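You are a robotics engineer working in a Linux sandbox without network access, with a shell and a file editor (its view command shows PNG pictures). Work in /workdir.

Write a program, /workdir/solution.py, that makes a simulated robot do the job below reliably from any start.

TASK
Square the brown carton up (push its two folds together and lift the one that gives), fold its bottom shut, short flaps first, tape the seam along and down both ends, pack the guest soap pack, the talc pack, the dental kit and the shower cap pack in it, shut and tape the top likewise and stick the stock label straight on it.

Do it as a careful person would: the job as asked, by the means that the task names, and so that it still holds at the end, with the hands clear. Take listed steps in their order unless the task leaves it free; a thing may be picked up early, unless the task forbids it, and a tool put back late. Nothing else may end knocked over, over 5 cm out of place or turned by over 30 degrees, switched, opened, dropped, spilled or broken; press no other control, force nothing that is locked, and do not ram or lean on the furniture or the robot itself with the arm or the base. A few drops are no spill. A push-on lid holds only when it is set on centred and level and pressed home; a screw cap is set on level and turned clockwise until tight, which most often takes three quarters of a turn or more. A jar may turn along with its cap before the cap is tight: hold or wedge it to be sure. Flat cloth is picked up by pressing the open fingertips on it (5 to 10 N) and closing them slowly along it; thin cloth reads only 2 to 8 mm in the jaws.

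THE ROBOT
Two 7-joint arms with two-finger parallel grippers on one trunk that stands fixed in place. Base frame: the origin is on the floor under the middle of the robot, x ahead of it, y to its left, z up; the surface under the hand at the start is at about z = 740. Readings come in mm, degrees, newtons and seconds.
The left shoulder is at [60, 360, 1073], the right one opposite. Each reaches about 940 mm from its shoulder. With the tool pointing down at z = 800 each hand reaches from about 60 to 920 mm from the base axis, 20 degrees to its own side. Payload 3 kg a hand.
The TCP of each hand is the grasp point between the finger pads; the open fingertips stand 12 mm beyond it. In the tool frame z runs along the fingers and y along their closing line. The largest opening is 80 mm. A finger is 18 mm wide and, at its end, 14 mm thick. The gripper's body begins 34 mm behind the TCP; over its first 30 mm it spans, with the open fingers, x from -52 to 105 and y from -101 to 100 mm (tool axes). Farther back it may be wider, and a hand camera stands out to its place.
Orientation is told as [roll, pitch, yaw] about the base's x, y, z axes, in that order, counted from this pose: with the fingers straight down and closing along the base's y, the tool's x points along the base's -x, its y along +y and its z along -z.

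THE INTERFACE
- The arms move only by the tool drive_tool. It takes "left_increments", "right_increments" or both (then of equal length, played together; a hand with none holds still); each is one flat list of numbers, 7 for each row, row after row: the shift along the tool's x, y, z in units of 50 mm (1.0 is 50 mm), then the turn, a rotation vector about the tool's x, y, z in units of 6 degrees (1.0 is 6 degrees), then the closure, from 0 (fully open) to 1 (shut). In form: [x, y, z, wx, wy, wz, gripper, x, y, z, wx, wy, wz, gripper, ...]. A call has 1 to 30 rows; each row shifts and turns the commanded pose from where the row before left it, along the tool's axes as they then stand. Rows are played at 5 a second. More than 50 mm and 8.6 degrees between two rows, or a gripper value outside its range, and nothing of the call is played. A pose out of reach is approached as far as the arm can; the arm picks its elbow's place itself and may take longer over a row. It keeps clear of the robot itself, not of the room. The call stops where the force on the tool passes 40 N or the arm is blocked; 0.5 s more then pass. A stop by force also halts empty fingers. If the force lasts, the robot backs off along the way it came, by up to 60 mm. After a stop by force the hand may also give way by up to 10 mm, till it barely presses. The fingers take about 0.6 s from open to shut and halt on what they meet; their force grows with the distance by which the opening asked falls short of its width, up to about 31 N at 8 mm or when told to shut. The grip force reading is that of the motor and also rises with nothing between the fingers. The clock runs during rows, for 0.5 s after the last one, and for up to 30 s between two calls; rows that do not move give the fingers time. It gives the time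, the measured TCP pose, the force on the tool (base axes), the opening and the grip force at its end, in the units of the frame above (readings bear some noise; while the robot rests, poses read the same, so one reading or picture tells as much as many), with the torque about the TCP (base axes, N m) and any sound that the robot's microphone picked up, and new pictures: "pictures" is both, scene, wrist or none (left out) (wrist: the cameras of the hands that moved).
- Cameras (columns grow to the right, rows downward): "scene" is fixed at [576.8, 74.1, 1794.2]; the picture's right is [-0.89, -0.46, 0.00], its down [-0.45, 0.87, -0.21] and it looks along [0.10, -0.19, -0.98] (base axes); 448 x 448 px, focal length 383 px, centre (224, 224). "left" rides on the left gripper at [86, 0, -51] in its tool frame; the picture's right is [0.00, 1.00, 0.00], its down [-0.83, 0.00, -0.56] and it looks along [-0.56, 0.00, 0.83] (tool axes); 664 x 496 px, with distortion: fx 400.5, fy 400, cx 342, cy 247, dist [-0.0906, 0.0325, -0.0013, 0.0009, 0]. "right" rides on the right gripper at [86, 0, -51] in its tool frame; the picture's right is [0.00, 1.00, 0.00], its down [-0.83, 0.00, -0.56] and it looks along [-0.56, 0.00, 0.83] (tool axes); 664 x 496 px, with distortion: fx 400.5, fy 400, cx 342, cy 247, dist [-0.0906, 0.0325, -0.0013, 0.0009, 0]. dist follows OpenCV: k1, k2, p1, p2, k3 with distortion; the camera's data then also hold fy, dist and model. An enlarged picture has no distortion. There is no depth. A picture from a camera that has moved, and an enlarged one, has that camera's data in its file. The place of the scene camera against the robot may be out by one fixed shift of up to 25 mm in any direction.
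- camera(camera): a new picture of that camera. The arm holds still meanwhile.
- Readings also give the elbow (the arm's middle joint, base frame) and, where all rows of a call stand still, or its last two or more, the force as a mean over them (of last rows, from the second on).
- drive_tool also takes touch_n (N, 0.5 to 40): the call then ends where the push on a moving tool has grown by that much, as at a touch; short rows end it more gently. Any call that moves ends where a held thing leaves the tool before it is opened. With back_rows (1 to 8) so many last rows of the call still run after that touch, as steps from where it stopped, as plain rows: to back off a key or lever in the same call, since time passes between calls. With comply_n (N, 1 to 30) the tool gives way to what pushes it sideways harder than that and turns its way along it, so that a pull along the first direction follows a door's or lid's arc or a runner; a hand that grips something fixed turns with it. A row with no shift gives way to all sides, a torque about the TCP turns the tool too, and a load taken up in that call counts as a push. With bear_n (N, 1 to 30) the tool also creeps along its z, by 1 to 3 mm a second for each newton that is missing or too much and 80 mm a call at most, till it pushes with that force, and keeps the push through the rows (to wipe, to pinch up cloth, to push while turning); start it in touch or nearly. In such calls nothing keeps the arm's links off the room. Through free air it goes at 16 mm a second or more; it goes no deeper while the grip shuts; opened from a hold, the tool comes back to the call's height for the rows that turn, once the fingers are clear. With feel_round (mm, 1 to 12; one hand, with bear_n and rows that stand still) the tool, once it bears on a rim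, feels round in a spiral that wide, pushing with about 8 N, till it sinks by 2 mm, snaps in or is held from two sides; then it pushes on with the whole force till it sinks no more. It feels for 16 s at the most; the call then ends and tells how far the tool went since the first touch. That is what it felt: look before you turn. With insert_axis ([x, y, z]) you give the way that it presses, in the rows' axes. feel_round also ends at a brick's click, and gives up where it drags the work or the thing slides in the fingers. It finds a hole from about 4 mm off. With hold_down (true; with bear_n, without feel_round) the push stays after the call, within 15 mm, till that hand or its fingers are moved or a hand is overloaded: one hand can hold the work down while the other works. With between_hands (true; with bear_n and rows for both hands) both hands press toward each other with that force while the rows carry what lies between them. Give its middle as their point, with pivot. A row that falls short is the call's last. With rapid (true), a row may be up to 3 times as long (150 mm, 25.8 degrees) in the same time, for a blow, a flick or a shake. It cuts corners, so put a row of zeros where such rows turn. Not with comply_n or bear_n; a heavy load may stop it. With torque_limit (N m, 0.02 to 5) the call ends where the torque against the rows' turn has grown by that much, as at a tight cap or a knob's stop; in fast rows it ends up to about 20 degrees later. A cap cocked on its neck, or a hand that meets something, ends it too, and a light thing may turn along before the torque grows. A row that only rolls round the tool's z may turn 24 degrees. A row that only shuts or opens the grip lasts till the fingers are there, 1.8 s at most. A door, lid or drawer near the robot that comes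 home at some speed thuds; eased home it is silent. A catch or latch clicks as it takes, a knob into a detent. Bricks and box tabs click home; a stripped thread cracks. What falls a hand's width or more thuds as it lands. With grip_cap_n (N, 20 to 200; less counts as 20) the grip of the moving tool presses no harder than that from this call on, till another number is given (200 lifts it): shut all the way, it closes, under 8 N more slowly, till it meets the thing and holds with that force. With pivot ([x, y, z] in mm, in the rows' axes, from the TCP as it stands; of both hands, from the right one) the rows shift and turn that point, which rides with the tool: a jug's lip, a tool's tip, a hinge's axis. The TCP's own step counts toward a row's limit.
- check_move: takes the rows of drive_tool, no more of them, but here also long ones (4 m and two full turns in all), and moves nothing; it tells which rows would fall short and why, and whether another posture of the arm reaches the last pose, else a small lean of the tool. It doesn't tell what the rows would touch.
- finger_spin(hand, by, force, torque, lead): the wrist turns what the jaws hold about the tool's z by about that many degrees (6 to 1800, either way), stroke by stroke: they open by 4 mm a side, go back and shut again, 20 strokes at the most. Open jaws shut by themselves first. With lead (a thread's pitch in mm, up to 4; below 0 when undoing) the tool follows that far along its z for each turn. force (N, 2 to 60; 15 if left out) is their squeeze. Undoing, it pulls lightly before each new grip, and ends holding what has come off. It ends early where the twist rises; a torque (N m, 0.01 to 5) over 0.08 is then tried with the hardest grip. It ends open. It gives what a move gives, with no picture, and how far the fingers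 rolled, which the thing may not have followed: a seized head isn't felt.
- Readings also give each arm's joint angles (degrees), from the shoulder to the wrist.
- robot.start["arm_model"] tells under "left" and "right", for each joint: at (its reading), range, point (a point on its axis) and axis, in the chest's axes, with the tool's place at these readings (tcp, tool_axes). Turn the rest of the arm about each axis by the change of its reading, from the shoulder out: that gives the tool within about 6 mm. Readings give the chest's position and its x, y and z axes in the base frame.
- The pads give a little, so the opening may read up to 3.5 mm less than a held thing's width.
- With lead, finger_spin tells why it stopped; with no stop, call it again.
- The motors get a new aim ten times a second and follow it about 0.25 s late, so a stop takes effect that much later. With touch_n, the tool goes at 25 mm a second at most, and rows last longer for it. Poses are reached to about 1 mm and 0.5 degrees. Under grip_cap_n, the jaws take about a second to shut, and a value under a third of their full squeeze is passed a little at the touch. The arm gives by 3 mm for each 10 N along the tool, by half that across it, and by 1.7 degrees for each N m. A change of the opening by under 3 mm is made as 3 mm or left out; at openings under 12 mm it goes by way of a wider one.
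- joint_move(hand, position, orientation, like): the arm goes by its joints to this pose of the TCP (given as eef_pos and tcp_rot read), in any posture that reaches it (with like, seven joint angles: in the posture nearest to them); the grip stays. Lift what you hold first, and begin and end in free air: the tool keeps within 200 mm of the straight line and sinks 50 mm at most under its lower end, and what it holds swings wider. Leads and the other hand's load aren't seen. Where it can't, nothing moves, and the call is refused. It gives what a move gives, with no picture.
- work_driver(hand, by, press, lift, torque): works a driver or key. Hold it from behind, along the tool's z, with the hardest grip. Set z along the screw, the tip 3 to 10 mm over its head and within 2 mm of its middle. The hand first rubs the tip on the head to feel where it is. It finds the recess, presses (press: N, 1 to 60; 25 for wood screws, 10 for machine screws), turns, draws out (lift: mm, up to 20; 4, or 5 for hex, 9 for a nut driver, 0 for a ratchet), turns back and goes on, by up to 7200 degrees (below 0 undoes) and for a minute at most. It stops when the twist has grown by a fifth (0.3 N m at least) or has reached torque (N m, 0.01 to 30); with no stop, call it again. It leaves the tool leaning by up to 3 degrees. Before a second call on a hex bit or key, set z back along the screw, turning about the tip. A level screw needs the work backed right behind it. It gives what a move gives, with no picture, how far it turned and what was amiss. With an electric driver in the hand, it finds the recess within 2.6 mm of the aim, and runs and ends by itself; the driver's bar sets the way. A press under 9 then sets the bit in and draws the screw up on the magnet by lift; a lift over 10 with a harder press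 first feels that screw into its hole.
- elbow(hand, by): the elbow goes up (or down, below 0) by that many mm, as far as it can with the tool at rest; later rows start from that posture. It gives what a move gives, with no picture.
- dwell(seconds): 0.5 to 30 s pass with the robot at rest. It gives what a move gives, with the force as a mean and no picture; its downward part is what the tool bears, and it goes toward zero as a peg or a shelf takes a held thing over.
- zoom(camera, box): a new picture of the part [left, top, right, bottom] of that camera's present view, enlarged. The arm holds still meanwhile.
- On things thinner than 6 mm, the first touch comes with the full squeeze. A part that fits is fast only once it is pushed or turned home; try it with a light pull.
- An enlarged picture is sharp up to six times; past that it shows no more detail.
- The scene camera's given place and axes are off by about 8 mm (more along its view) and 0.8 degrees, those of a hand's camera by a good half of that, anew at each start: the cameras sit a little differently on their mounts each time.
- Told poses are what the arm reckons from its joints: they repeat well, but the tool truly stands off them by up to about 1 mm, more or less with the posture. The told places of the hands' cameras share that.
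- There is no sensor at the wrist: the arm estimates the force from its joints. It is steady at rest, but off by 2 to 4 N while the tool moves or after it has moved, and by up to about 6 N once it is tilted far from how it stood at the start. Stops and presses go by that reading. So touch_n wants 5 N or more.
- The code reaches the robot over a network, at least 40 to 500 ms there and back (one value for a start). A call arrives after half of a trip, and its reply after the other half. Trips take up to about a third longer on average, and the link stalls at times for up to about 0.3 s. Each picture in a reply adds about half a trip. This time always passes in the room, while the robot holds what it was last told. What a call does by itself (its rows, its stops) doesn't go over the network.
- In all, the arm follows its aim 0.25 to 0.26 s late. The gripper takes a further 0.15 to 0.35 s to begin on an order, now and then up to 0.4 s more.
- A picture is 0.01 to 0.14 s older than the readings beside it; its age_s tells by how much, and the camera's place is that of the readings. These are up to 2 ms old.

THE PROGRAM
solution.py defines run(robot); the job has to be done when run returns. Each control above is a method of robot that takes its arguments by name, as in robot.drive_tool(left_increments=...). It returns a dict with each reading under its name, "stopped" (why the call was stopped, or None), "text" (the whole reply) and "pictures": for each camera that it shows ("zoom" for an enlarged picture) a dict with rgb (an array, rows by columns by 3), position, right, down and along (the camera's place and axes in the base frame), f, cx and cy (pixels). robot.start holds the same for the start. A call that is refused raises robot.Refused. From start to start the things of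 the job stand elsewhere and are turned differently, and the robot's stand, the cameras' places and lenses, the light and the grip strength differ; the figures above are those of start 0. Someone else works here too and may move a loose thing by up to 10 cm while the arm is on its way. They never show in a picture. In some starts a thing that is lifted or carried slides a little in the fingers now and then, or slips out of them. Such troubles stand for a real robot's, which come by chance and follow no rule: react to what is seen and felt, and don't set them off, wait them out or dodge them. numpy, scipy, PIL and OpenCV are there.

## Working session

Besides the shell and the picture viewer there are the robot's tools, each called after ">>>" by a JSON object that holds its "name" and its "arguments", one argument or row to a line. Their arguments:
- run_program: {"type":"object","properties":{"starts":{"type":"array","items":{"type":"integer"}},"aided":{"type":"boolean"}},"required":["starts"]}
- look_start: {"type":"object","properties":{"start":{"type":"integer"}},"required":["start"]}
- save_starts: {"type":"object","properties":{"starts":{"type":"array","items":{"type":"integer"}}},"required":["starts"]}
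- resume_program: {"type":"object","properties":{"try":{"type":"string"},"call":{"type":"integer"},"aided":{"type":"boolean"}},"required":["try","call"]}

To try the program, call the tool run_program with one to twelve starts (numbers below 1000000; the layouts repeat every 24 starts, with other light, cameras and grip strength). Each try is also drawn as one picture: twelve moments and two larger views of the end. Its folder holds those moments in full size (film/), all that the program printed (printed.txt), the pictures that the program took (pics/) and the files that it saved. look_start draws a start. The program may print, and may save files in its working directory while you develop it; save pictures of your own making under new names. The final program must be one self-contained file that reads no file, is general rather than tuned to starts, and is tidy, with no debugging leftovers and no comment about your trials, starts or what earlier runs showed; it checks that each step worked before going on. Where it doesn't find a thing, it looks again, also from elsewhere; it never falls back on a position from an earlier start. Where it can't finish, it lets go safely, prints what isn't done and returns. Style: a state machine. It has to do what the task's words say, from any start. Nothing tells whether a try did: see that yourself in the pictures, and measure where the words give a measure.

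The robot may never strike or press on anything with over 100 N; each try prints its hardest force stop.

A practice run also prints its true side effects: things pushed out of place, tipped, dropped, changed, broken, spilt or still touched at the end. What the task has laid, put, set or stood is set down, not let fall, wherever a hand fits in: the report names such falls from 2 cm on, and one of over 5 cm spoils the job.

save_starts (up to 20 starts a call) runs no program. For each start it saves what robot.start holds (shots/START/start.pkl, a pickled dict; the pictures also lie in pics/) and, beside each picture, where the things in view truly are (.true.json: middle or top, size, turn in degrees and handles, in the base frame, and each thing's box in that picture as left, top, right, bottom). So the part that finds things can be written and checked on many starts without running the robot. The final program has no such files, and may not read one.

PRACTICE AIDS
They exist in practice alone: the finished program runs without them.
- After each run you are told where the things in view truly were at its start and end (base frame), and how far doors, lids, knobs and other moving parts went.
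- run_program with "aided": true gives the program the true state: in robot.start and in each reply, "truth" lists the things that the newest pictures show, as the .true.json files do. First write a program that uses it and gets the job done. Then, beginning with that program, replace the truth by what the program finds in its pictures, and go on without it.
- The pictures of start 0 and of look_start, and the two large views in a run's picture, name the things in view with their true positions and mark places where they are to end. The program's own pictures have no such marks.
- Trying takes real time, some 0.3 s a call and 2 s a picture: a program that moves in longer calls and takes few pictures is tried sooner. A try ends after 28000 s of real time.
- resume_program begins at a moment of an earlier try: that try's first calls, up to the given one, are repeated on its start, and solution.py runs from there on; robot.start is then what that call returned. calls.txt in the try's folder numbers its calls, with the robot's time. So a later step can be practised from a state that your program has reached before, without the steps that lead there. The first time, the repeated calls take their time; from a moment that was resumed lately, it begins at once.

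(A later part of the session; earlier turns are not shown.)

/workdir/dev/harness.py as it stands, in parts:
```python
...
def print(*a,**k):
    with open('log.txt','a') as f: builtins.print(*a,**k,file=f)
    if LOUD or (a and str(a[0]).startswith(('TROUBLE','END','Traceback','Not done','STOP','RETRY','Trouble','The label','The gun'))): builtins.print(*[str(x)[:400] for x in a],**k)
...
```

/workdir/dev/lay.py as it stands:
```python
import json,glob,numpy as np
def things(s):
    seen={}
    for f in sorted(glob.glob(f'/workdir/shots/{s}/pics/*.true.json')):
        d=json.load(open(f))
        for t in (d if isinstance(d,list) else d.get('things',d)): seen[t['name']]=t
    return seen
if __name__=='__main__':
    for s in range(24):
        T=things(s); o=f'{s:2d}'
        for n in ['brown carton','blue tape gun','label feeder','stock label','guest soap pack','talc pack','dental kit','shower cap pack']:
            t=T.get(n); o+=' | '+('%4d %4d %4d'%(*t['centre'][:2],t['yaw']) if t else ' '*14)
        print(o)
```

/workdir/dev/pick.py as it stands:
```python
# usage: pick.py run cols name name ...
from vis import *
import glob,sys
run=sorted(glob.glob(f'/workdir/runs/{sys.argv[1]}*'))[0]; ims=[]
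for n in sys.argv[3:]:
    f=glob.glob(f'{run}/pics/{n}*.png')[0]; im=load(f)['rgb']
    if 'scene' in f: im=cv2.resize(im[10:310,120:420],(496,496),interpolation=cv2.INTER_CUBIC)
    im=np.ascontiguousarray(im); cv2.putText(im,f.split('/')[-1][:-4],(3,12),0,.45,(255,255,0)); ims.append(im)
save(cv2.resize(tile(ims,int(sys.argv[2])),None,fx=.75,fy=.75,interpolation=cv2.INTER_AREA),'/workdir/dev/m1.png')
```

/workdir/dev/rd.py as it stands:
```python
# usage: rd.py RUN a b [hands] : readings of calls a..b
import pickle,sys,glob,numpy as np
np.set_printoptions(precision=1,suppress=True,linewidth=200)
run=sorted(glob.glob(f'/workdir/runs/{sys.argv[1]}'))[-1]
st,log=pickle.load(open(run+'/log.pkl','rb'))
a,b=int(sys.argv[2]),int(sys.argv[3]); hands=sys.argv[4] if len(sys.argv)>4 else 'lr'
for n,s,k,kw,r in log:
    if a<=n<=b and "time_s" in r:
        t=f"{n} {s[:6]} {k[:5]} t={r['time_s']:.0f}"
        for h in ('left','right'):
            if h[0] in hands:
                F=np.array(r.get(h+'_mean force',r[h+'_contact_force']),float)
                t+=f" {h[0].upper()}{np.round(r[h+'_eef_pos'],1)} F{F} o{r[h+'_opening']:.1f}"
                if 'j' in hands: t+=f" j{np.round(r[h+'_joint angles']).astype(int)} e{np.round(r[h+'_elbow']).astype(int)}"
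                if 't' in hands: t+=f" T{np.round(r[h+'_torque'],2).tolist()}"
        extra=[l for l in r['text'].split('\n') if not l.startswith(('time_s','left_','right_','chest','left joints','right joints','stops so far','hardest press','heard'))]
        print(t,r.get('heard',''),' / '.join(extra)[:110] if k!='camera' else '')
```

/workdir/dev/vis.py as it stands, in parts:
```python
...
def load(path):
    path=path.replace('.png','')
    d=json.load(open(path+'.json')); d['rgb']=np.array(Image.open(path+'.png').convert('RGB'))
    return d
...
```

```bash
cd /workdir; sed -n '70,200p' dev/dry.py; ls runs/093_start40/film; cd dev; grep -n camera ../runs/093_start40/calls.txt | awk -F: '$1>440 && $1<510' | cut -c1-30 | tr '\n' ' '; ls ../runs/093_start40/pics | grep png | awk -F_ '$1>495 && $1<575' | tr '\n' ' '
```

```text
        A=ARM[hand]; q=s.q[hand]; G=s.G[hand]; z=fk(A,q)[1][3,2]+by
        for k in range(60):
            T,P,X=fk(A,q); nv=np.linalg.svd(jac(T,P,X))[2][-1]
            c=[ik(A,q+d*nv,G)[0] for d in (-3,0,3)]; i=np.argmin([abs(fk(A,x)[1][3,2]-z) for x in c]); q=c[i]
            if i==1: break
        s.n+=1; s.q[hand]=q; s.step(hand,G); return s.reply()
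    def dwell(s,seconds): return s.reply()
Arms.look=lambda self,*h: [None]*len(h)
def fit(views,model,guesses,*a,**o): return guesses[0],1.0
def find_pack(views,front,name,known): return known,PACKS[name][1],1.0
def find_gun(views,front,known): return known,False,1.0
def find_feeder(views,front,known): return known,1.0
def colour_share(*a): return 0.0
Job.flap_edges=lambda *a: 1.0
Job.shows=lambda self,v,c,xs,ys,h: 0.0 if (c=='orange' and h==179 and ys[0]==-14) else 1.0
Job.fit_carton=lambda self,v: (self.carton,0 if self.shape=='flat' else 90,1.0)
def _bh(self):
    st=self.robot.state; self.k=getattr(self,'k',0)+1
    if st=='square': return 30 if self.k==1 else 0
    self.j=getattr(self,'j',0)+1
    return 0 if self.j%2 else 10
Job.between_hands=_bh
def _mw(self,end,pitch,first,last):
    if end<0: self.robot.moves+=f' P{pitch}/{cramping(self.carton,self.rim,pitch):.0f}'
    self.roll((134*end,first,pitch),step=3); self.roll((112*end,first,pitch+4*end),(112*end,last,pitch+5*end),step=3); return 112*end
Job.tape_wall=_mw
Job.weak_grip=lambda self: True
Job.measure_grip=lambda self: None
def _press(self,hand,way,toward,force,stiffness,start,end,idle=None):
    self.go({hand:way(start)},step=5); d=end-7; self.go({hand:way(d)},step=5); return d
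Arms.press=_press
_pg=Job.check_gun
def _vpg(self): self.tape_ran=True; return _pg(self)
Job.check_gun=_vpg
def layout(s):
    T=things(s); c=T['brown carton']; flat=on_table(*c['centre'][:2],c['yaw']+90)
    tb=Table(FRONT[s],T['stock label']['centre'][1]+400 if 0 else 445)
    g=T.get('blue tape gun'); tb.gun=on_table(*g['centre'][:2],g['yaw']) if g else on_table(*GUNS.get(s,(FRONT[s]+220,c['centre'][1]-400,10)))
    tb.feeder=on_table(*T['stock label']['centre'][:2],T['stock label']['yaw']+90)
    tb.packs={n:(on_table(*T[n]['centre'][:2],T[n]['yaw']),PACKS[n][1]) for n in PACKS}
    tb.left_end=LEFT.get(s,445)
    return tb,flat
LEFT={}
def dry(s,W=None,first='clear_space',last='done'):
    st=pickle.load(open(f'/workdir/shots/{s}/start.pkl','rb')); F=Fake({k:v for k,v in st.items() if k!='pictures'}); job=Job(F)
    job.table,job.carton=layout(s); job.table.choose_places(job.carton); job.gun_place=job.table.gun
    if W is not None: job.table.work_place=on_table(*W)
    name=['']
    def held(): return {'turn_carton':3,'check_gun':22,'take_gun':22,'tape':22,'put_gun_back':22}.get(F.state) or (job.table.packs[name[0]][1][1]-1.5 if name[0] in job.table.packs else 0)
    F.held=held; tp=job.take_pack
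    def take(n,*a): name[0]=n; return tp(n,*a)
    job.take_pack=take; F.moves=''
    for k in ('park','slide'):
        def f(n,k=k,g=getattr(job,k)):
            r=g(n); F.moves+=f' {k[0]}:{n[:3]}' if r else ''; return r
        setattr(job,k,f)
    F.state='survey'
    for p in LOOKOUTS[:2]: job.arms.travel(p)
    state=first
    try:
        while state!=last: F.state=state; F.top=not job.bottom_up; k=len(F.rec); state=getattr(job,state)(); [r.update(top=F.top) for r in F.rec[k:]]
    except Trouble as e: print('TROUBLE',s,F.state,e)
    return job,F
def report(F,lim=8,sv=.07,dist=15):
    out=[]; key=lambda r:(r['state']+('2' if r.get('top') else ''),r['h'])
    G={}
    for r in F.rec: G.setdefault(key(r),[]).append(r)
    for (st,h),rs in G.items():
        o=''; m=np.min([r['m'] for r in rs],axis=0); e=max(r['err'] for r in rs); d=min(r['d'] for r in rs); v=min(r['sv'] for r in rs)
        if e>3: o+=f' E{e:.0f}'
        for j in np.where(m<lim)[0]: o+=f" j{j+1}{'+' if min(rs,key=lambda r:r['m'][j])['q'][j]>ARM[h].rng[j].mean() else '-'}{m[j]:.0f}"
        if v<sv: o+=f' sv{100*v:.0f}'
        if d<dist: o+=f' d{d:.0f}'
        if o: out.append(f'{st[:7]}{st[-1] if st[-1]=="2" else ""}:{h[0].upper()}{o}')
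    return ' | '.join(out)
def one(s):
    job,F=dry(s); t=job.table
    return f'{s} Q{t.squaring_place[:2,3]} W{t.work_place[:2,3]}{yaw_of(t.work_place):.0f} '+getattr(F,"jm","")+F.moves+" || "+report(F)
if __name__=='__main__':
    from multiprocessing import Pool
    with Pool(2) as p:
        for o in p.imap(one,list(map(int,sys.argv[1:])) or range(24)): print(o,flush=True)
00_0s.png
01_46s.png
02_99s.png
03_147s.png
04_239s.png
05_375s.png
06_523s.png
07_802s.png
08_964s.png
09_1127s.png
10_1388s.png
11_1529s.png
444:444 944.6 s camera 445:445 944.8 s camera 464:464 980.4 s camera 475:475 1002.9 s camera 503:503 1046.7 s camera 505:505 1050.3 s camera 506:506 1050.4 s camera 508:508 1052.6 s camera 509:509 1052.8 s camera 515_right.png 526_right.png 555_right.png 557_left.png 558_right.png 560_left.png 561_right.png 
```

```bash
cd /workdir/dev; python3 - <<'E'
import cv2,numpy as np
R='/workdir/runs/093_start40/'
ims=[cv2.imread(R+f) for f in ('film/00_0s.png','film/08_964s.png','pics/526_right.png','pics/555_right.png')]
ims=[cv2.resize(i,(560,420)) for i in ims]
cv2.imwrite('m1.png',np.vstack([np.hstack(ims[:2]),np.hstack(ims[2:])]))
E
```

```text
(no output)
```

View /workdir/dev/m1.png

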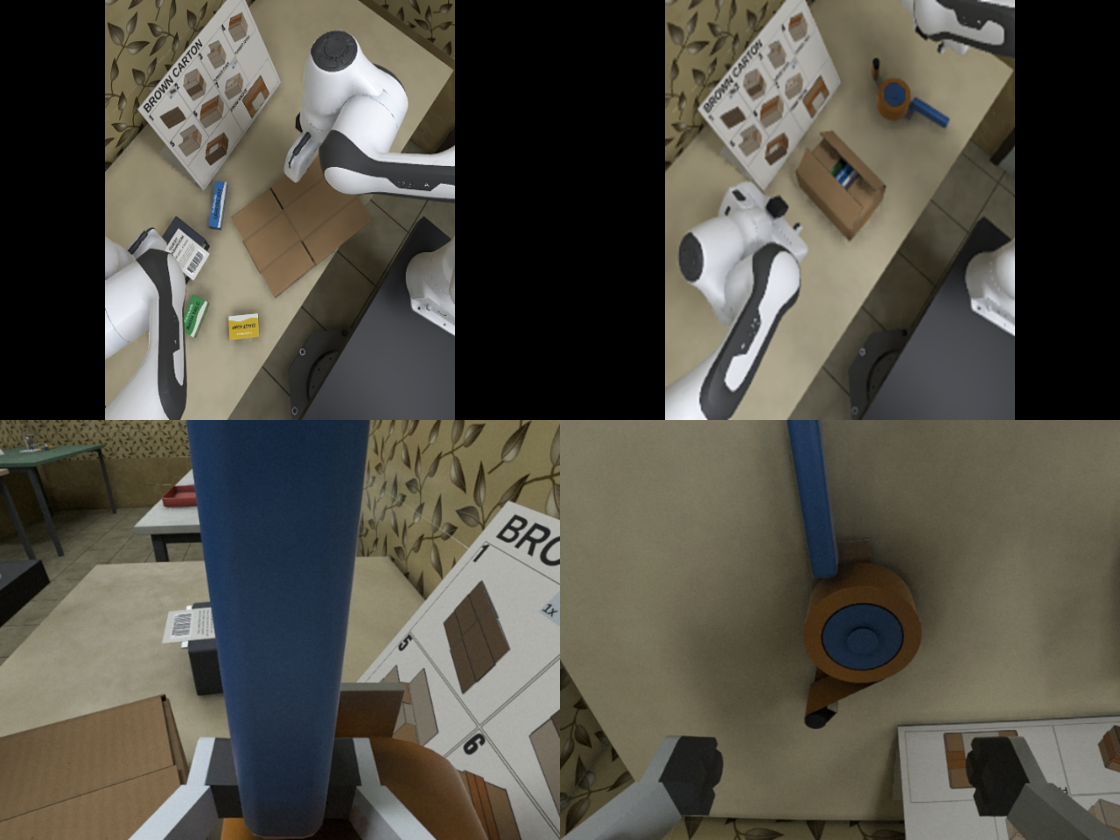

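```bash
cd /workdir/dev; cat ../src/b_view.py | sed -n 1,75p; python3 - <<'E'
import json,numpy as np
c=json.load(open('/workdir/runs/093_start40/pics/555_right.json')); 
P,r,d,a=[np.array(c[k],float) for k in('position','right','down','along')]
for u,v in ((898,727),(1118,716),(900,835)):
    u=(u-560)*664/560; v=(v-420)*496/420
    ray=a+r*(u-342)/400+d*(v-247)/400
    print((P+ray*(740-P[2])/ray[2]).round())
E
```

```text
# ---------------------------------------------------------------- pictures

CAMERA_AT = np.array([86.0, 0.0, -51.0])
CAMERA_AXES = np.array([EY, unit([-0.83, 0, -0.56]), unit([-0.56, 0, 0.83])])
TONE = np.array([[1, -1, 0], [0, -1, 1], [0, 0.3, 0]], np.float32)
COLOURS = {name: np.array(tone) for name, tone in {
    "light": (0, 0, 0.02), "shade": (0, 0, -0.16), "white": (-0.05, 0.16, 0.05), "dark": (0, 0.24, -0.27),
    "card": (0.14, -0.11, -0.14), "orange": (0.32, -0.45, -0.14), "yellow": (0.09, -0.8, 0),
    "green": (-0.58, -0.26, -0.06), "blue": (-0.5, 0.55, -0.13), "pink": (0.3, 0.3, -0.05)}.items()}
PAD = np.array([[9, 39.6, 10.1], [9, 49.0, 10.0], [9, 48.9, -5.3], [-9, 48.9, -5.0], [-9, 40.8, -4.8]])
PADS_IN_VIEW = np.array([0.0, 38.0, 92.0])


class Edges:
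    """The edges of a model, cut into pieces of three points each."""

    def __init__(self, segments, piece=20.0):
        points, ways = [], []
        for a, b in np.asarray(segments, float):
            count = max(1, round(np.linalg.norm(b - a) / piece))
            shares = (np.arange(3 * count) + 0.5) / (3 * count)
            points += list(a + np.outer(shares, b - a))
            ways += [unit(b - a)] * (3 * count)
        self.points, self.ways = np.array(points), np.array(ways)


class View:
    """A picture of a hand's camera.

    Its tone is red over green, blue over green and brightness, as logarithms, counted from the table's tone.
    """

    def __init__(self, picture, mount=np.eye(4), table=0.0, opening=None):
        told = pose(picture["position"], np.column_stack([picture[k] for k in ("right", "down", "along")]))
        self.pose = told @ mount
        self.place = self.pose[:3, 3]
        self.focus = np.array([picture["f"], picture["fy"]])
        self.centre = np.array([picture["cx"], picture["cy"]]) - 0.5
        self.distortion = picture["dist"]
        light = np.log(cv2.GaussianBlur(picture["rgb"].astype(np.float32), (0, 0), 0.8) + 12)
        self.tone = light @ TONE.T - np.float32(table)
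        self.clear = np.ones(light.shape[:2], np.float32)
        self.smooth = {}
        if opening is not None:
            self.hide_fingers(told @ inverse(pose(CAMERA_AT, CAMERA_AXES.T)), opening)

    def hide_fingers(self, tool, opening):
        for side in (-1, 1):
            corners = [[x, side * (opening / 2 + y), z] for x in (-12, 12)
                       for y, z in ((-2, 14), (16, 14), (-2, -10), (19, -10), (10, -40), (36, -40))]
            self.hide(apply(tool, corners))

    def hide(self, points):
        """Leaves out what lies behind the hull of these points."""
        outline = cv2.convexHull(np.round(self.project(points)).clip(-5000, 5000).astype(np.int32))
        cv2.fillConvexPoly(self.clear, outline, 0.0)

    def project(self, points):
        local = (np.asarray(points, float) - self.place) @ self.pose[:3, :3]
        depth = np.maximum(local[..., 2], 5.0)
        x, y = local[..., 0] / depth, local[..., 1] / depth
        k1, k2, p1, p2, k3 = self.distortion
        r = np.minimum(x * x + y * y, 2.0)
        gain = 1 + r * (k1 + r * (k2 + r * k3))
        return np.stack([x * gain + 2 * p1 * x * y + p2 * (r + 2 * x * x),
                         y * gain + 2 * p2 * x * y + p1 * (r + 2 * y * y)], -1) * self.focus + self.centre

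    @staticmethod
    def sample(image, pixels):
        """The image at these pixels (rows by columns by 2); zero outside it."""
        return cv2.remap(image, pixels.astype(np.float32), None, cv2.INTER_LINEAR)

    def tones(self, points):
[ 776. -530.  740.]
[ 755. -244.  740.]
[1073. -500.  740.]
```

```bash
cd /workdir; sed 's/  fits [0-9. ]*//g; s/ tal=.*//' runs/093_start38/log.txt | cut -c1-420 | grep -v "pack [tgsd]" | sed -n '1p;9,40p'; grep -n "GUN" src/c_find.py; sed -n '/^GUN = /,/^[A-Z_]* = /p' src/c_find.py; cd dev; ls ../runs/093_start38/pics | grep png | awk -F_ '$1>150 && $1<260' | tr '\n' ' '
```

```text
[survey 0]    front 421.0 left 450.0 Q [ 581. -150.] W [ 611. -190.] 0; brown  [-0.6  1.8] 0.1 blue t [0.4 1.7] -1.1 stock  [0.8 4.2] 0.1 talc p [0.5 2.9] 0.1 guest  [1.6 0.6] -0.1 shower [-0.4  1.8] 0.4 dental [-0.5  2.2] 0.2
[recover 154][check_gun 166]  gun [ 785. -494.] 32 s=0.82  gun [ 787. -493.] 32 s=0.81[rake_gun 170]C [ 596. -189.] -0 s=0.50 a=90 e=[-1.1  2.9] -0.3 W=88.6 B[88 . 53 53] T[4 . 1 1] t90
 roll [ 844.7 -432.3  782.2][check_gun 188]  gun [ 500. -643.] 31 s=0.84  gun [ 498. -644.] 31 s=0.82[fetch_gun 192][check_gun 201]  gun [ 685. -555.] 31 s=0.81[check_tape 203]C [ 595. -189.] 0 s=0.51 a=90 e=[-1.7  2.9] 0.2 W=88.6 B[88 . 53 53] T[. . 1 1] t90
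[fold_long 206][take_gun 222]  gun [ 685. -555.] 31 s=0.80[tape 231] slip 0.3 roller [ -0.1  -0.  -22.9] s=0.82 true c[ 2. -1. 27.] h[-92. -18.  28.] slip 0.7 roller [-0.2  0.  -2.7] s=0.77 true c[ 2. -1. 28.] h[-91. -18.  28.] slip 1.3 roller [-0.3  0.  -4.3] s=0.86 true c[ 3. -1. 28.] h[-91. -18.  28.] slip -0.9 roller [0.2 0.  3.1] s=0.86 true c[ 4. -1. 29.] h[-90. -17.  28.] cut_tape=48.000 slip -1.4 roller [0.2 
 shows=1.000[flip 282] between_hands=0.015 between_hands=10.641[check_flip 291]C [ 626. -191.] -5 s=0.60 a=90 e=[2.3 1.4] 1.2 W=88.2 B[. . 90 .] T[4 0 1 1] t90
 shows=0.001[splay 294][check_splay 298]C [ 626. -191.] -6 s=0.59 a=90 e=[2.  1.2] -1.1 W=88.2 B[. . . .] T[4 0 -36 -37] t90
 flap_edges=0.182[turn_carton 301][check_place 309]C [ 593. -192.] -1 s=0.58 a=90 e=[ 1.8 -2.8] 0.6 W=88.2 B[90 90 . .] T[2 0 -36 -37] t90
[splay 312][check_splay 316]C [ 593. -192.] -3 s=0.56 a=90 e=[ 1.7 -1.9] -0.1 W=88.2 B[90 90 . .] T[-37 -38 -36 -36] t90
    #348 L p=[ 600. -205.  785.] e=[-0.7  0.9  0.3] F=[ 0.5 -0.8 -0.4] o=62.7 snap the left forearm leant on something, up to 4 N[check_pack 350]C [ 595. -202.] -11 s=0.59 a=90 e=[-0.  -0.6] -0.8 W=88.2 B[90 90 . .] T[-37 -38 -36 -37] t90
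 shows=0.193[fold_short 387][check_short_flaps 393]C [ 598. -203.] -9 s=0.55 a=90 e=[ 3.1 -0.2] -1.4 W=88.2 B[90 . . .] T[84 86 -36 -37] t90
 shows=1.000 shows=1.000 flap_edges=0.316[turn_carton 396][check_place 404]C [ 612. -190.] 1 s=0.59 a=90 e=[1.9 0.1] 0.6 W=88.2 B[. . . .] T[84 86 -36 -30] t90
[fold_long 407][take_gun 424]  gun [ 690. -554.] 30 s=0.80[tape 433]
    #435 R p=[ 788. -382.  917.] e=[0. 0. 0.] F=[ 0.5 -2.3  0.3] o=0.0 snap stopped in row 8 (right hand): the held thing left the tool; the commanded pose is now the measured oneTrouble in tape: stopped in row 8 (right hand): the held thing left the tool; the commanded pose is now the measured one
[recover 435][check_gun 441]  gun [ 770. -351.] -84 s=0.00  gun [ 772. -354.] -83 s=0.75  gun [ 771. -351.] -83 s=0.73[rake_gun 448]C [ 610. -187.] 1 s=0.66 a=90 e=[1.6 0. ] 0.6 W=89 B[. . . 90] T[88 88 53 53] t90
 roll [ 803.4 -366.2  790.5][check_gun 466]  gun [ 520. -572.] -84 s=0.80[fetch_gun 468][check_gun 477]  gun [ 682. -556.] 31 s=0.81[check_tape 479]C [ 610. -188.] 0 s=0.62 a=90 e=[ 1.6 -0.7] 0.3 W=89 B[. . 90 .] T[88 88 53 53] t90
[fold_long 482][take_gun 499]  gun [ 681. -556.] 31 s=0.80[tape 508] slip 0.8 roller [-0.2  0.  -3.2] s=0.58 true c[-0.  0. 28.] h[-94. -18.  27.] slip 0.1 roller [-0.   0.  -0.2] s=0.68 true c[-0. -0. 28.] h[-94. -18.  28.] slip -0.1 roller [0. 0. 0.] s=0.81 true c[ 1. -1. 28.] h[-93. -18.  28.] slip -0.2 roller [0. 0. 1.] s=0.81 true c[ 0. -0. 28.] h[-93. -17.  28.] cut_tape=48.000 slip 0.2 roller [-0.  -0.  -0.8] 
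 shows=1.000[take_label 561] bed=0.12[lay_label 572][smooth_label 587][check_label 600]C [ 606. -189.] 1 s=0.53 a=90 e=[ 2.4 -1.1] 0.1 W=89 B[. . . 90] T[90 90 90 90] t90
END 603 1279.7
W=89 B[. . 90 90] T[90 90 90 90] t90
20:GUN = [(["blue"], drum(33.5, 10, 37, 53)), (["orange"], drum(33.5, 10, 54, 5, 53)),
22:UPTURNED_GUN = [(["shade", "light"], np.array([[-41, -17, 54], [-41, 37, 54], [142, 62, 54], [66, -17, 54]])),
134:    for model, roll_at, side, dullness in ((GUN, (33.5, 10, 0), -1, 0), (UPTURNED_GUN, (45, -25, 0), 1, 0.1)):
141:        found.append((frame, model is UPTURNED_GUN, score + dullness if score and handle_share(frame) > 0.4 else 0.0))
GUN = [(["blue"], drum(33.5, 10, 37, 53)), (["orange"], drum(33.5, 10, 54, 5, 53)),
       (["blue"], grid((-152, -20), (-28, -7), (14, 44)))]
UPTURNED_GUN = [(["shade", "light"], np.array([[-41, -17, 54], [-41, 37, 54], [142, 62, 54], [66, -17, 54]])),
161_right.png 173_right.png 204_right.png 206_right.png 209_left.png 210_right.png 212_left.png 213_right.png 216_left.png 217_right.png 219_left.png 220_right.png 228_right.png 230_right.png 242_right.png 244_left.png 245_right.png 
```

```bash
cd /workdir; grep -o "\[take_gun 12.*" runs/093_start38/log.txt | cut -c1-400; sed -n 20,26p src/c_find.py; sed -n '/^def find_slip/,/^def /p' src/c_find.py; cd dev; python3 pick.py 093_start38 2 173_r 204_r
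```

```text
[take_gun 127]  gun [ 685. -555.] 32 s=0.80[tape 136] slip -37.4 roller [-27.9   0.  161.7] s=0.12 true c[125. -12.  39.] h[ 31. -22.  32.]Trouble in tape: the tape does not stick to the carton
GUN = [(["blue"], drum(33.5, 10, 37, 53)), (["orange"], drum(33.5, 10, 54, 5, 53)),
       (["blue"], grid((-152, -20), (-28, -7), (14, 44)))]
UPTURNED_GUN = [(["shade", "light"], np.array([[-41, -17, 54], [-41, 37, 54], [142, 62, 54], [66, -17, 54]])),
                (["orange"], drum(33.5, -10, 54, 0, 48)[20:]), (["blue"], grid((-152, -41), (7, 28), (11, 41)))]
FEEDER = [(["light"], grid((-57, 57), (-38, 38), [75])), (["dark"], grid((-28, 82), (-59, 59), (0, 74)))]


def find_slip(view, gun):
    """How the gun has slipped from this frame in the fingers, and the score: its handle looks wider where it rose."""
    ends, shares = np.array([[-72, -17.5, 41], [-112, -17.5, 41]]), np.linspace(0, 1, 30)[:, None]
    edges, scores = [], []
    for side in (-1, 1):
        edge = ends + 12 * side * EY
        for span, width in ((np.arange(-14, 14, 0.4), 4), (np.arange(-1, 1, 0.05), 2)):
            lines = edge + grid(0.6 * span, span)[..., None] * EY
            points = lines[:, :1] + shares * (lines[:, 1:] - lines[:, :1])
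            step, _ = view.steps(apply(gun, points), -side * gun[:3, 0], width)
            score = np.tanh(step @ unit(COLOURS["blue"]) / 0.3).mean(axis=1)
            edge = lines[score.argmax()]
        edges.append(edge)
        scores.append(score.max())
    camera = apply(inverse(gun), view.place)
    near, far = camera + ((edges[0] + edges[1]) / 2 - camera) * 21 / (edges[1] - edges[0])[:, 1:2]
    slope = (far[2] - near[2]) / (near[0] - far[0])
    place = [-30, 0, near[2] - slope * (-30 - near[0])]
    return tip_pose(place, turn(EY, math.degrees(math.atan(slope))), [-30, 0, 41]), min(scores)


def find_roll(views, spots):
```

View /workdir/dev/m1.png

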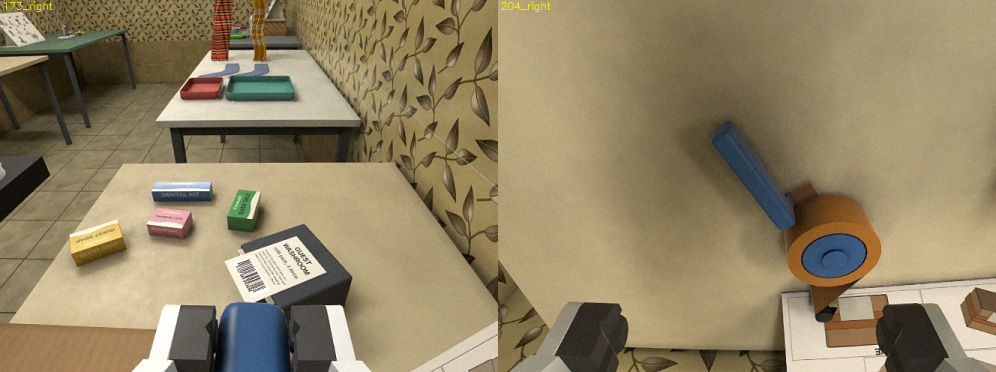

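```bash
cd /workdir; sed 's/  fits [0-9. ]*//g; s/ tal=.*//' runs/093_start33/log.txt | cut -c1-700 | sed -n '1,8p'; echo; sed 's/  fits [0-9. ]*//g; s/ tal=.*//' runs/093_start39/log.txt | cut -c1-400 | sed -n '3,8p'; sed -n '/^def find_pack/,/^def /p' src/c_find.py
```

```text
[survey 0]    front 520.0 left 450.0 Q [ 630. -200.] W [ 650. -150.] 0; brown  [-0.1  0.4] -0.1 blue t [ 1.2 -1.8] -1.0 stock  [-1.  2.] 0.8 talc p [0.6 0.6] -0.1 guest  [-0.7  2.1] 1.8 shower [-1.3  0.3] -1.6 dental [-0.   0.1] -0.5
[clear_space 6]  pack talc [630. 105.] 9 (88, 48, 34) s=0.65[clear_space 16]  pack dent [675.  -0.] 168 (125, 36, 28) s=0.75Trouble in clear_space: the dental kit is not in the fingers
[recover 21][clear_space 27]  pack dent [770.  18.] 169 (125, 36, 28) s=0.71  pack dent [775.  13.] 169 (125, 28, 36) s=0.58  pack dent [769.  18.] 169 (125, 36, 28) s=0.59  pack dent [776.  13.] 170 (125, 28, 36) s=0.59Trouble in clear_space: the dental kit does not lie still
[recover 35][clear_space 41]  pack dent [769.  18.] 169 (125, 36, 28) s=0.58  pack dent [776.  12.] 170 (125, 28, 36) s=0.59  pack dent [769.  17.] 169 (125, 36, 28) s=0.58  pack dent [749.  18.] 168 (125, 28, 36) s=0.61Trouble in clear_space: the dental kit does not lie still
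[recover 49][clear_space 55]  pack dent [771.  18.] 169 (125, 36, 28) s=0.62  pack dent [775.  13.] 170 (125, 28, 36) s=0.59  pack dent [769.  18.] 168 (125, 36, 28) s=0.59  pack dent [775.  13.] 170 (125, 28, 36) s=0.59Trouble in clear_space: the dental kit does not lie still
[recover 63][clear_space 69]  pack dent [770.  18.] 168 (125, 36, 28) s=0.59  pack dent [775.  13.] 169 (125, 28, 36) s=0.59  pack dent [770.  18.] 168 (125, 36, 28) s=0.59  pack dent [775.  13.] 169 (125, 28, 36) s=0.59Trouble in clear_space: the dental kit does not lie still
[recover 77][clear_space 83]  pack dent [770.  17.] 168 (125, 36, 28) s=0.58  pack dent [749.  18.] 168 (125, 28, 36) s=0.61  pack dent [771.  18.] 169 (125, 36, 28) s=0.61  pack dent [771.  17.] 169 (125, 36, 28) s=0.61[clear_space 99][drag 99]C [ 657. -193.] 18 s=0.55 a=0 e=[-0.6 -0.5] -0.2 W=2 B[0 -0 . .] T[0 -0 . 0] t0
[drag 111]C [ 632. -198.] 2 s=0.54 a=0 e=[-0.8  0.2] 0.0 W=2 B[0 0 . 0] T[0 -0 . .] t0

[drag 47]C [ 603. -223.] -2 s=0.57 a=0 e=[-0.1 -0.9] -0.7 W=2 B[0 0 . 0] T[0 -0 . 0] t0
[square 50] between_hands=20.481 between_hands=20.481 between_hands=27.072 between_hands=5.185[set_walls 59]Trouble in set_walls: there is nothing to press on
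[recover 67][size_up 73]C [ 603. -217.] -2 s=0.54 a=18 e=[0.1 1.1] -0.1 W=19 B[0 0 . 0] T[0 -0 . 0] t0
[set_walls 78][size_up 90]C [ 602. -239.] -2 s=0.42 a=90  W=91.9 B[0 0 . 0] T[0 -0 . 0] 
[stand_up 93] between_hands=0.065 between_hands=7.432[check_standing 100]C [ 605. -235.] -4 s=0.54 a=90 e=[1.8 4.9] -0.7 W=90.1 B[0 0 0 0] T[0 -0 . .] t90
 flap_edges=0.115[fold_short 104][check_short_flaps 110]C [ 606. -230.] -3 s=0.54 a=90 e=[2.  5.7] -0.4 W=88.2 B[87 88 0 0] T[0 -0 . .] t90
def find_pack(views, front, name, *known):
    """A pack's frame, its size as it lies, and the score."""
    colour, (length, width, height) = PACKS[name]
    best = None, None, 0.0
    for size in ((length, width, height), (length, height, width), (width, height, length)):
        guesses = patches(views, colour, size[2] * 0.7, front, size[0] * size[1])
        frame, score = fit(views, pack_model(name, size), guesses + list(known), swing=20)
        if score > best[2] + 0.03:
            best = frame, size, score
    return best


def find_flat_carton(views, front, *known):
```

```bash
cd /workdir/dev; ls ../runs/093_start33/pics | grep png | awk -F_ '$1>15 && $1<50' | tr '\n' ' '; python3 pick.py 093_start33 2 033_l 036_l 038_l 040_l 2>&1 | tail -1; python3 rd.py 093_start39 57 67 r | cut -c1-120;  python3 rd.py 093_start39 80 84 r | cut -c1-120
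```

```text
023_left.png 037_left.png 040_left.png 042_left.png 044_left.png IndexError: list index out of range
57 square drive t=108 R[ 598.4 -397.9  893.8] F[-1.9 -2.7  0.5] o44.0  
58 square drive t=112 R[ 595.6 -482.7  792.2] F[-1.4 -7.9  2.5] o44.0  
59 square drive t=114 R[ 595.2 -502.2  881.8] F[-1.  -1.1 -0.1] o44.0  
60 set_wa drive t=117 R[ 595.7 -463.1  874.1] F[-1.  0.  0.] o79.9  
61 set_wa drive t=120 R[ 596.5 -438.6  783.9] F[-1.1 -0.1  0.5] o79.9  
62 set_wa drive t=127 R[ 600.3 -311.7  905. ] F[-0.4 -1.  -0.3] o79.9  
63 set_wa drive t=128 R[ 600.4 -311.8  905. ] F[-0.3 -0.9 -0.3] o79.9  
64 set_wa drive t=129 R[ 600.4 -311.8  905. ] F[-0.3 -0.9 -0.3] o79.9  
65 set_wa drive t=130 R[ 600.5 -312.   900.5] F[-0.7  1.  -1.8] o79.9  
66 set_wa drive t=132 R[ 600.4 -312.   895.3] F[-0.6 -0.3  0.3] o79.9  
67 set_wa drive t=133 R[ 600.2 -311.8  892.1] F[ 0.  -1.2 -0.8] o79.9  
80 set_wa drive t=167 R[ 595.9 -432.3  784.2] F[-0.3 -0.9  0.1] o79.9  
81 set_wa drive t=174 R[ 601.7 -309.3  909.2] F[-2.2 -7.2  8.5] o79.9  
82 set_wa drive t=174 R[ 601.7 -309.2  909.3] F[-2.1 -7.1  8.5] o79.9  
83 set_wa drive t=175 R[ 601.8 -309.2  909.3] F[-2.2 -7.1  8.6] o79.9  
84 set_wa drive t=176 R[ 601.9 -309.3  909.1] F[-3.1 -7.2 11.4] o79.9  
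```

```bash
cd /workdir/dev; python3 pick.py 093_start33 2 037_l 040_l 042_l 044_l 2>&1 | tail -1; python3 rd.py 093_start39 50 56 lr | cut -c1-160; for r in 24 29 30 32 33 35 36 38 40; do n=$(grep -o "\[set_walls [0-9]*" ../runs/093_start$r/log.txt | head -1 | cut -d' ' -f2); python3 rd.py 093_start$r $((n-1)) $((n+3)) r | sed 's/.*R\[/[/; s/o[0-9.]* *$//' | tr '\n' ' '; echo; done
```

```text
51 square drive t=94 L[606.6 -93.8 873.5] F[0.5 0.1 1.2] o44.0 R[ 594.6 -500.2  875.5] F[-0.4  0.  -0.8] o44.0  
52 square drive t=96 L[607.1 -93.3 782.1] F[0.6 0.6 1.1] o44.0 R[ 595.3 -500.8  782.2] F[0.1 0.4 0.4] o44.0  
53 square drive t=98 L[606.6 -93.6 754.4] F[0.  0.8 0.4] o44.0 R[ 594.9 -500.9  755.2] F[ 0.3  0.4 -0.7] o44.0  
54 square drive t=100 L[ 609.2 -104.8  754.1] F[-2.  21.3  5.4] o44.0 R[ 594.2 -489.8  755.6] F[ -0.6 -19.7   0.1] o44.0  
55 square drive t=102 L[ 610.3 -104.9  754.1] F[-1.2 27.2  6.5] o44.0 R[ 594.4 -489.7  755.5] F[ -1.7 -26.9   0. ] o44.0  
56 square drive t=106 L[ 607.8 -101.8  754.9] F[ 0.   5.4 -1.7] o44.0 R[ 595.9 -467.1  836.7] F[-2.1 -4.9  0.7] o44.0  
[ 663.3 -420.4  793.4] F[ 1.1 -9.3  0.2]  [ 663.6 -439.6  881.7] F[ 0.9  1.  -3.9]  [ 663.7 -401.2  874.5] F[-1.2 -0.1 -1.5]  [ 663.2 -376.1  784.7] F[-0.2 -1.5 -2.1]  [ 662.3 -250.5  905.6] F[ 1.3 -4.3 -1.8]  
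[ 598.  -457.8  792.8] F[-0.1 -9.5  3.8]  [ 598.8 -476.5  882.3] F[-0.5  0.1  0.4]  [ 598.6 -438.   873.7] F[ 0.5 -1.5  0.2]  [ 597.7 -413.8  784.6] F[-0.4 -1.1 -0.1]  [ 594.7 -288.3  906.4] F[ 0.  -5.4  1.5]  
[ 615.4 -359.9  792.4] F[ 0.4 -9.3  5.1]  [ 615.6 -379.8  881.8] F[0.3 0.5 0.1]  [ 616.4 -340.1  873.9] F[0.1 0.1 0.6]  [ 614.6 -315.5  785.2] F[-0.1 -1.3  1. ]  [ 612.4 -190.1  906.7] F[ 1.3 -6.   1.1]  
[ 645.6 -434.2  792.6] F[ 0.2 -8.1  3.6]  [ 645.4 -452.5  882.4] F[ 0.6 -1.6 -0.2]  [ 646.3 -414.5  874.7] F[ 0.8 -2.1  1.1]  [ 645.9 -389.1  784.2] F[ 0.2 -1.8  1.2]  [ 646.6 -266.7  909.2] F[ -0.1 -11.6   8.3]  
[ 641.4 -458.2  792.6] F[ 0.3 -8.2  2.4]  [ 641.3 -477.7  881.7] F[ 0.6  0.2 -1.1]  [ 641.1 -438.3  874.2] F[ 0.4 -1.   0.6]  [ 640.4 -413.7  784.5] F[ 0.1 -0.5  1.1]  [ 636.  -290.2  909. ] F[-0.9 -9.6  9.6]  
[ 603.8 -461.3  793.3] F[-0.6 -7.6  3.1]  [ 603.1 -480.3  882.7] F[-2.1  1.5  2.3]  [ 603.9 -441.4  874.4] F[-2.   0.8  0.6]  [ 603.6 -416.7  784.6] F[-1.7  0.1  0.8]  [ 603.2 -290.8  905.3] F[-1.2 -2.9  1.3]  
[ 651.2 -448.   793.1] F[ 2.2 -6.2  1.4]  [ 652.1 -467.1  882.2] F[ 2.2 -0.1  0.5]  [ 649.8 -428.9  874.1] F[ 1.4  0.  -0.1]  [ 648.9 -403.3  784.2] F[ 1.2 -1.7 -0.4]  [ 641.2 -278.   905. ] F[ 2.3 -6.3  0.4]  
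[ 582.3 -409.2  793.1] F[ 1.8 -8.7  1.9]  [ 581.8 -428.2  882.3] F[1.5 0.2 0. ]  [ 582.1 -389.2  874.6] F[ 0.2  0.2 -1.4]  [ 582.3 -364.7  784.3] F[-0.6 -0.   0.3]  [ 583.1 -238.7  905.6] F[ 0.4 -3.9 -1.6]  
[ 449.8 -439.1  792.6] F[-0.6 -8.4  4.3]  [ 448.6 -458.8  881.9] F[-0.3  1.1 -0.6]  [ 451.7 -417.9  874.1] F[ 1.4 -0.5  2. ]  [ 451.5 -392.4  784.1] F[ 2.5 -0.   1.1]  [ 457.7 -268.9  909.2] F[ -0.9 -10.3   8.7]  
```

View /workdir/dev/m1.png

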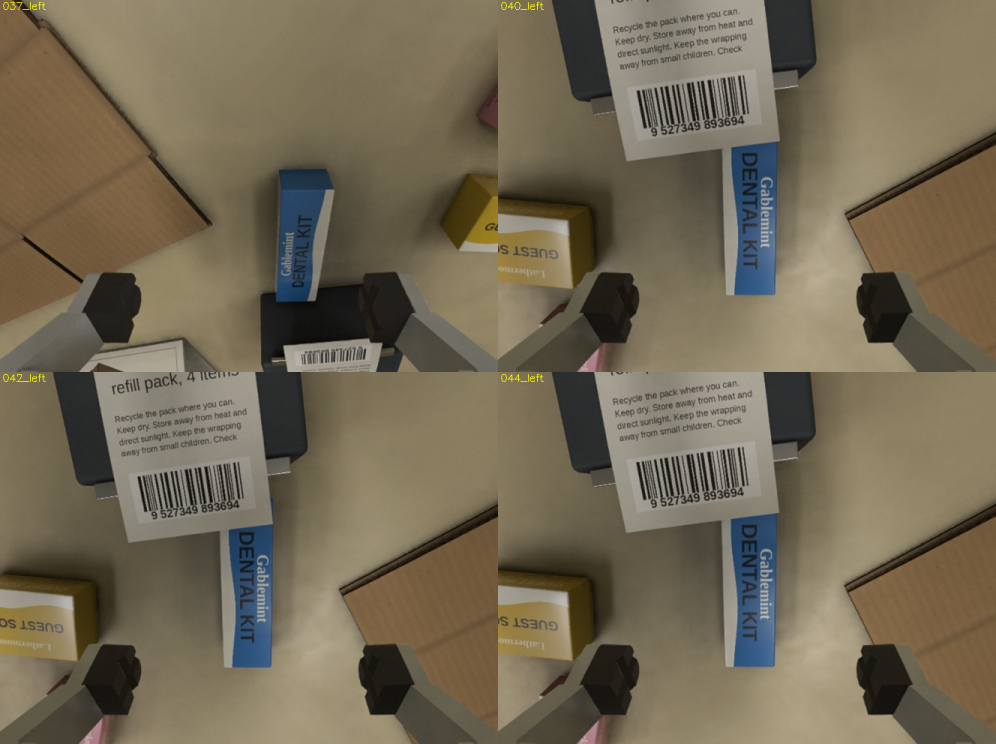

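```bash
cd /workdir/dev; cat vis.py | head -40; sed -n 75,153p ../src/b_view.py; sed -n 1,19p ../src/c_find.py; ls tg*.py; cat tgh.py
```

```text
import json, numpy as np, cv2, sys
from PIL import Image
def load(path):
    path=path.replace('.png','')
    d=json.load(open(path+'.json')); d['rgb']=np.array(Image.open(path+'.png').convert('RGB'))
    return d
def project(c,P):
    P=np.asarray(P,float)-np.array(c['position'])
    x,y,z=P@np.array(c['right']),P@np.array(c['down']),P@np.array(c['along'])
    x,y=x/z,y/z
    if c.get('dist') is not None:
        k1,k2,p1,p2,k3=c['dist']; r=x*x+y*y; g=1+r*(k1+r*(k2+r*k3))
        x,y=x*g+2*p1*x*y+p2*(r+2*x*x), y*g+p1*(r+2*y*y)+2*p2*x*y
    return np.stack([c['f']*x+c['cx'],c.get('fy',c['f'])*y+c['cy']],-1)
def rect(c,o,u,v,ur,vr,s=3,grid=10):
    us=np.arange(ur[0]*s,ur[1]*s)/s; vs=np.arange(vr[1]*s,vr[0]*s,-1)/s
    U,V=np.meshgrid(us,vs)
    P=np.array(o)+U[...,None]*np.array(u)+V[...,None]*np.array(v)
    q=(project(c,P)-0.5).astype(np.float32)
    im=cv2.remap(c['rgb'],q[...,0],q[...,1],cv2.INTER_CUBIC)
    ov=im.copy()
    for a in range(int(np.ceil(ur[0]/grid))*grid,ur[1],grid):
        x=int((a-ur[0])*s); cv2.line(ov,(x,0),(x,im.shape[0]),(0,255,255) if a%(5*grid) else (255,0,0),1)
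    for a in range(int(np.ceil(vr[0]/grid))*grid,vr[1],grid):
        y=int((vr[1]-a)*s); cv2.line(ov,(0,y),(im.shape[1],y),(0,255,255) if a%(5*grid) else (255,0,0),1)
    im=cv2.addWeighted(im,.75,ov,.25,0)
    for a in range(int(np.ceil(ur[0]/grid/2))*grid*2,ur[1],grid*2): cv2.putText(im,str(a),(int((a-ur[0])*s)-8,10),0,.35,(255,255,0))
    for a in range(int(np.ceil(vr[0]/grid/2))*grid*2,vr[1],grid*2): cv2.putText(im,str(a),(0,int((vr[1]-a)*s)+4),0,.35,(255,255,0))
    return im
def tile(ims,cols):
    h=max(i.shape[0] for i in ims); w=max(i.shape[1] for i in ims)
    rows=(len(ims)+cols-1)//cols; M=np.zeros((rows*h,cols*w,3),np.uint8)
    for k,i in enumerate(ims): M[k//cols*h:k//cols*h+i.shape[0],k%cols*w:k%cols*w+i.shape[1]]=i
    return M
def save(im,p): Image.fromarray(im).save(p)
    def tones(self, points):
        """The tone at these points (rows by columns by 3), and whether they are in view."""
        pixels = self.project(points)
        return self.sample(self.tone, pixels), self.sample(self.clear, pixels) > 0.99

    def steps(self, points, ways, width):
        """For each piece of each of several placed models: the step in tone across it, and whether it is in view."""
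        if width not in self.smooth:
            self.smooth[width] = cv2.GaussianBlur(self.tone, (0, 0), width / 2)
        pixels = self.project(points)
        along = self.project(points + ways) - pixels
        across = along[..., ::-1] * (width, -width) / (np.linalg.norm(along, axis=-1, keepdims=True) + 1e-9)
        step = self.sample(self.smooth[width], pixels + across) - self.sample(self.smooth[width], pixels - across)
        seen = np.minimum(self.sample(self.clear, pixels + across), self.sample(self.clear, pixels - across))
        return (step.reshape(len(points), -1, 3, 3).mean(axis=2),
                seen.reshape(len(points), -1, 3).min(axis=2) > 0.99)


def find_mount(pictures):
    """How a hand's camera truly sits against its told place, from the pads of the open fingers in its pictures."""
    local = dict(position=CAMERA_AT, right=CAMERA_AXES[0], down=CAMERA_AXES[1], along=CAMERA_AXES[2])
    views = [View({**picture, **local}) for picture in pictures]
    mirrored = (PAD * (1, -1, 1))[::-1]
    edges = Edges([pair for pad in (PAD, mirrored) for pair in zip(pad, pad[1:])], piece=6)
    points, ways = (edges.points - CAMERA_AT) @ CAMERA_AXES.T, edges.ways @ CAMERA_AXES.T
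    best = np.zeros(4)
    stages = [(14, 24, 21, 0, 7), (3, 6, 9, 0, 4), (1.2, 3, 7, 0.6, 3)] + [(0.4, 1.2, 5, 0.3, 1.5)] * 3
    for reach, depth, count, roll, width in stages:
        span = np.linspace(-1, 1, count)
        tries = best + grid(reach * span, reach * span, depth * span, np.unique(np.linspace(-roll, roll, 5)))
        rolls = Rotation.from_euler("z", tries[:, 3:], degrees=True).as_matrix()
        placed = (points - tries[:, None, :3]) @ rolls @ CAMERA_AXES + CAMERA_AT
        score = sum(np.tanh(6 * view.steps(placed, ways @ rolls @ CAMERA_AXES, width)[0][..., 2]).mean(axis=1)
                    for view in views)
        best = tries[np.argmax(score)]
    return pose(best[:3], turn(EZ, best[3]))


def find_table_tone(views):
    """The tone of the bare table where it is well lit: its hue is the commonest there, but for the carton's."""
    strip = grid(range(600, 780, 10), range(-750, 320, 10), [TABLE])[None]
    tones = np.concatenate([tone[seen] for tone, seen in (view.tones(strip) for view in views)])

    def like(hue, within=0.05):
        return np.linalg.norm(tones[:, :2] - hue, axis=1) < within

    hue = max(tones[::5, :2], key=lambda hue: like(hue).sum() - 4 * like(hue - COLOURS["card"][:2]).sum())
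    bare = tones[like(hue, 0.09)]
    low, high = np.percentile(bare[:, 2], (30, 80))
    return np.median(bare[(bare[:, 2] >= low) & (bare[:, 2] <= high)], axis=0)


def find_table_edge(views, start, way, breadth):
    """How far from start, along way, the table begins; or the view begins, if the table's edge is out of it."""
    depths = np.arange(0, 360, 3)
    points = start + depths[:, None, None] * way + np.outer(np.arange(0, breadth, 10), np.cross(EZ, way))
    tones, seen = zip(*(view.tones(points) for view in views))
    light = np.ma.array(np.array(tones)[..., 2], mask=~np.array(seen)).mean(axis=0)
    rise = np.ma.median(light[4:] - light[:-4], axis=1)
    return float(depths[2 + rise.argmax()] if rise.max() > 0.06 else depths[np.argmax(light.count(axis=1) > 0)])


def find_squint(sightings):
    """The turn of a camera about the finger pads that makes its sightings of things from two sides agree.

    A sighting is a pair of a view and the place of the thing in it.
    """
    def turned(angles):
        return tip_pose(PADS_IN_VIEW, Rotation.from_euler("xy", angles, degrees=True).as_matrix(), PADS_IN_VIEW)

    def place(view, seen_at, angles):
        camera = view.pose @ turned(angles)
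        ray = camera[:3, :3] @ apply(inverse(view.pose), seen_at)
        return (camera[:3, 3] + ray * (seen_at[2] - camera[2, 3]) / ray[2])[:2]

    def misses(angles):
        return np.concatenate([place(*one, angles) - place(*other, angles) for one, other in sightings] + [angles])

    return turned(least_squares(misses, np.zeros(2), loss="soft_l1", f_scale=2).x)


# ---------------------------------------------------------------- finding things

PACKS = {"talc pack": ("green", (88, 48, 34)), "guest soap pack": ("yellow", (84, 54, 32)),
         "shower cap pack": ("pink", (70, 50, 28)), "dental kit": ("blue", (125, 36, 28))}


def block(length, width, height):
    return grid((-length / 2, length / 2), (-width / 2, width / 2), (0, height))


def drum(x, y, radius, *heights):
    return np.array([[x + radius * cos(a), y + radius * sin(a), z] for a in range(0, 360, 20) for z in heights])


# A model is a list of convex parts: the colours along a part's outline, and its corners in the thing's frame.
FLAT_CARTON = [(["card"], np.vstack([grid((-127, 127), [107], (0, 7)), grid((-127, 127), [-257], (4, 11))]))]
WALL_ANGLES = (0, 12, 18, 24, 36, 48, 60, 72, 90)
tg.py
tg2.py
tgh.py
from ds import *
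UP=pose([0,0,0],turn(EX,90))
def in_hand(view,frame):
    model=[(c,apply(inverse(UP),p)) for c,p in GUN]
    f,s=fit([view],model,[frame@UP],9,9); return f@inverse(UP),s
ims=[]
for run in ('076_start1','076_start13'):
    P=shots(run); st,log=pickle.load(open(f'/workdir/runs/{run}/log.pkl','rb')); R={n:r for n,_,k,kw,r in log}
    last=None
    for n,s,k,kw,r in log:
        if 'right_eef_pos' in r: last=r
        if k=='camera' and last and 15<last['right_opening']<30:
            S=P[n][3]; v=View(load(P[n][2]),S['arms']['mount']['right'],S['arms']['table_tone']['right'],22)
            T=pose(last['right_eef_pos'],Rotation.from_euler('xyz',last['right_tcp_rot'],degrees=True).as_matrix()@DOWN)@inverse(gun_grasp())
            f,sc=in_hand(v,T); D=inverse(T)@f
            print(run,n,D[:3,3].round(1),Rotation.from_matrix(D[:3,:3]).as_rotvec(degrees=True).round(1),'roller',(apply(D,ROLLER)-ROLLER).round(1),round(sc,2))
            if run=='076_start1' and len(ims)<10:
                im=load(P[n][2])['rgb'].copy(); draw(im,v,GUN,f); ims.append(im)
save(tile([ims[i] for i in (5,6,7)],3),'m1.png')
```

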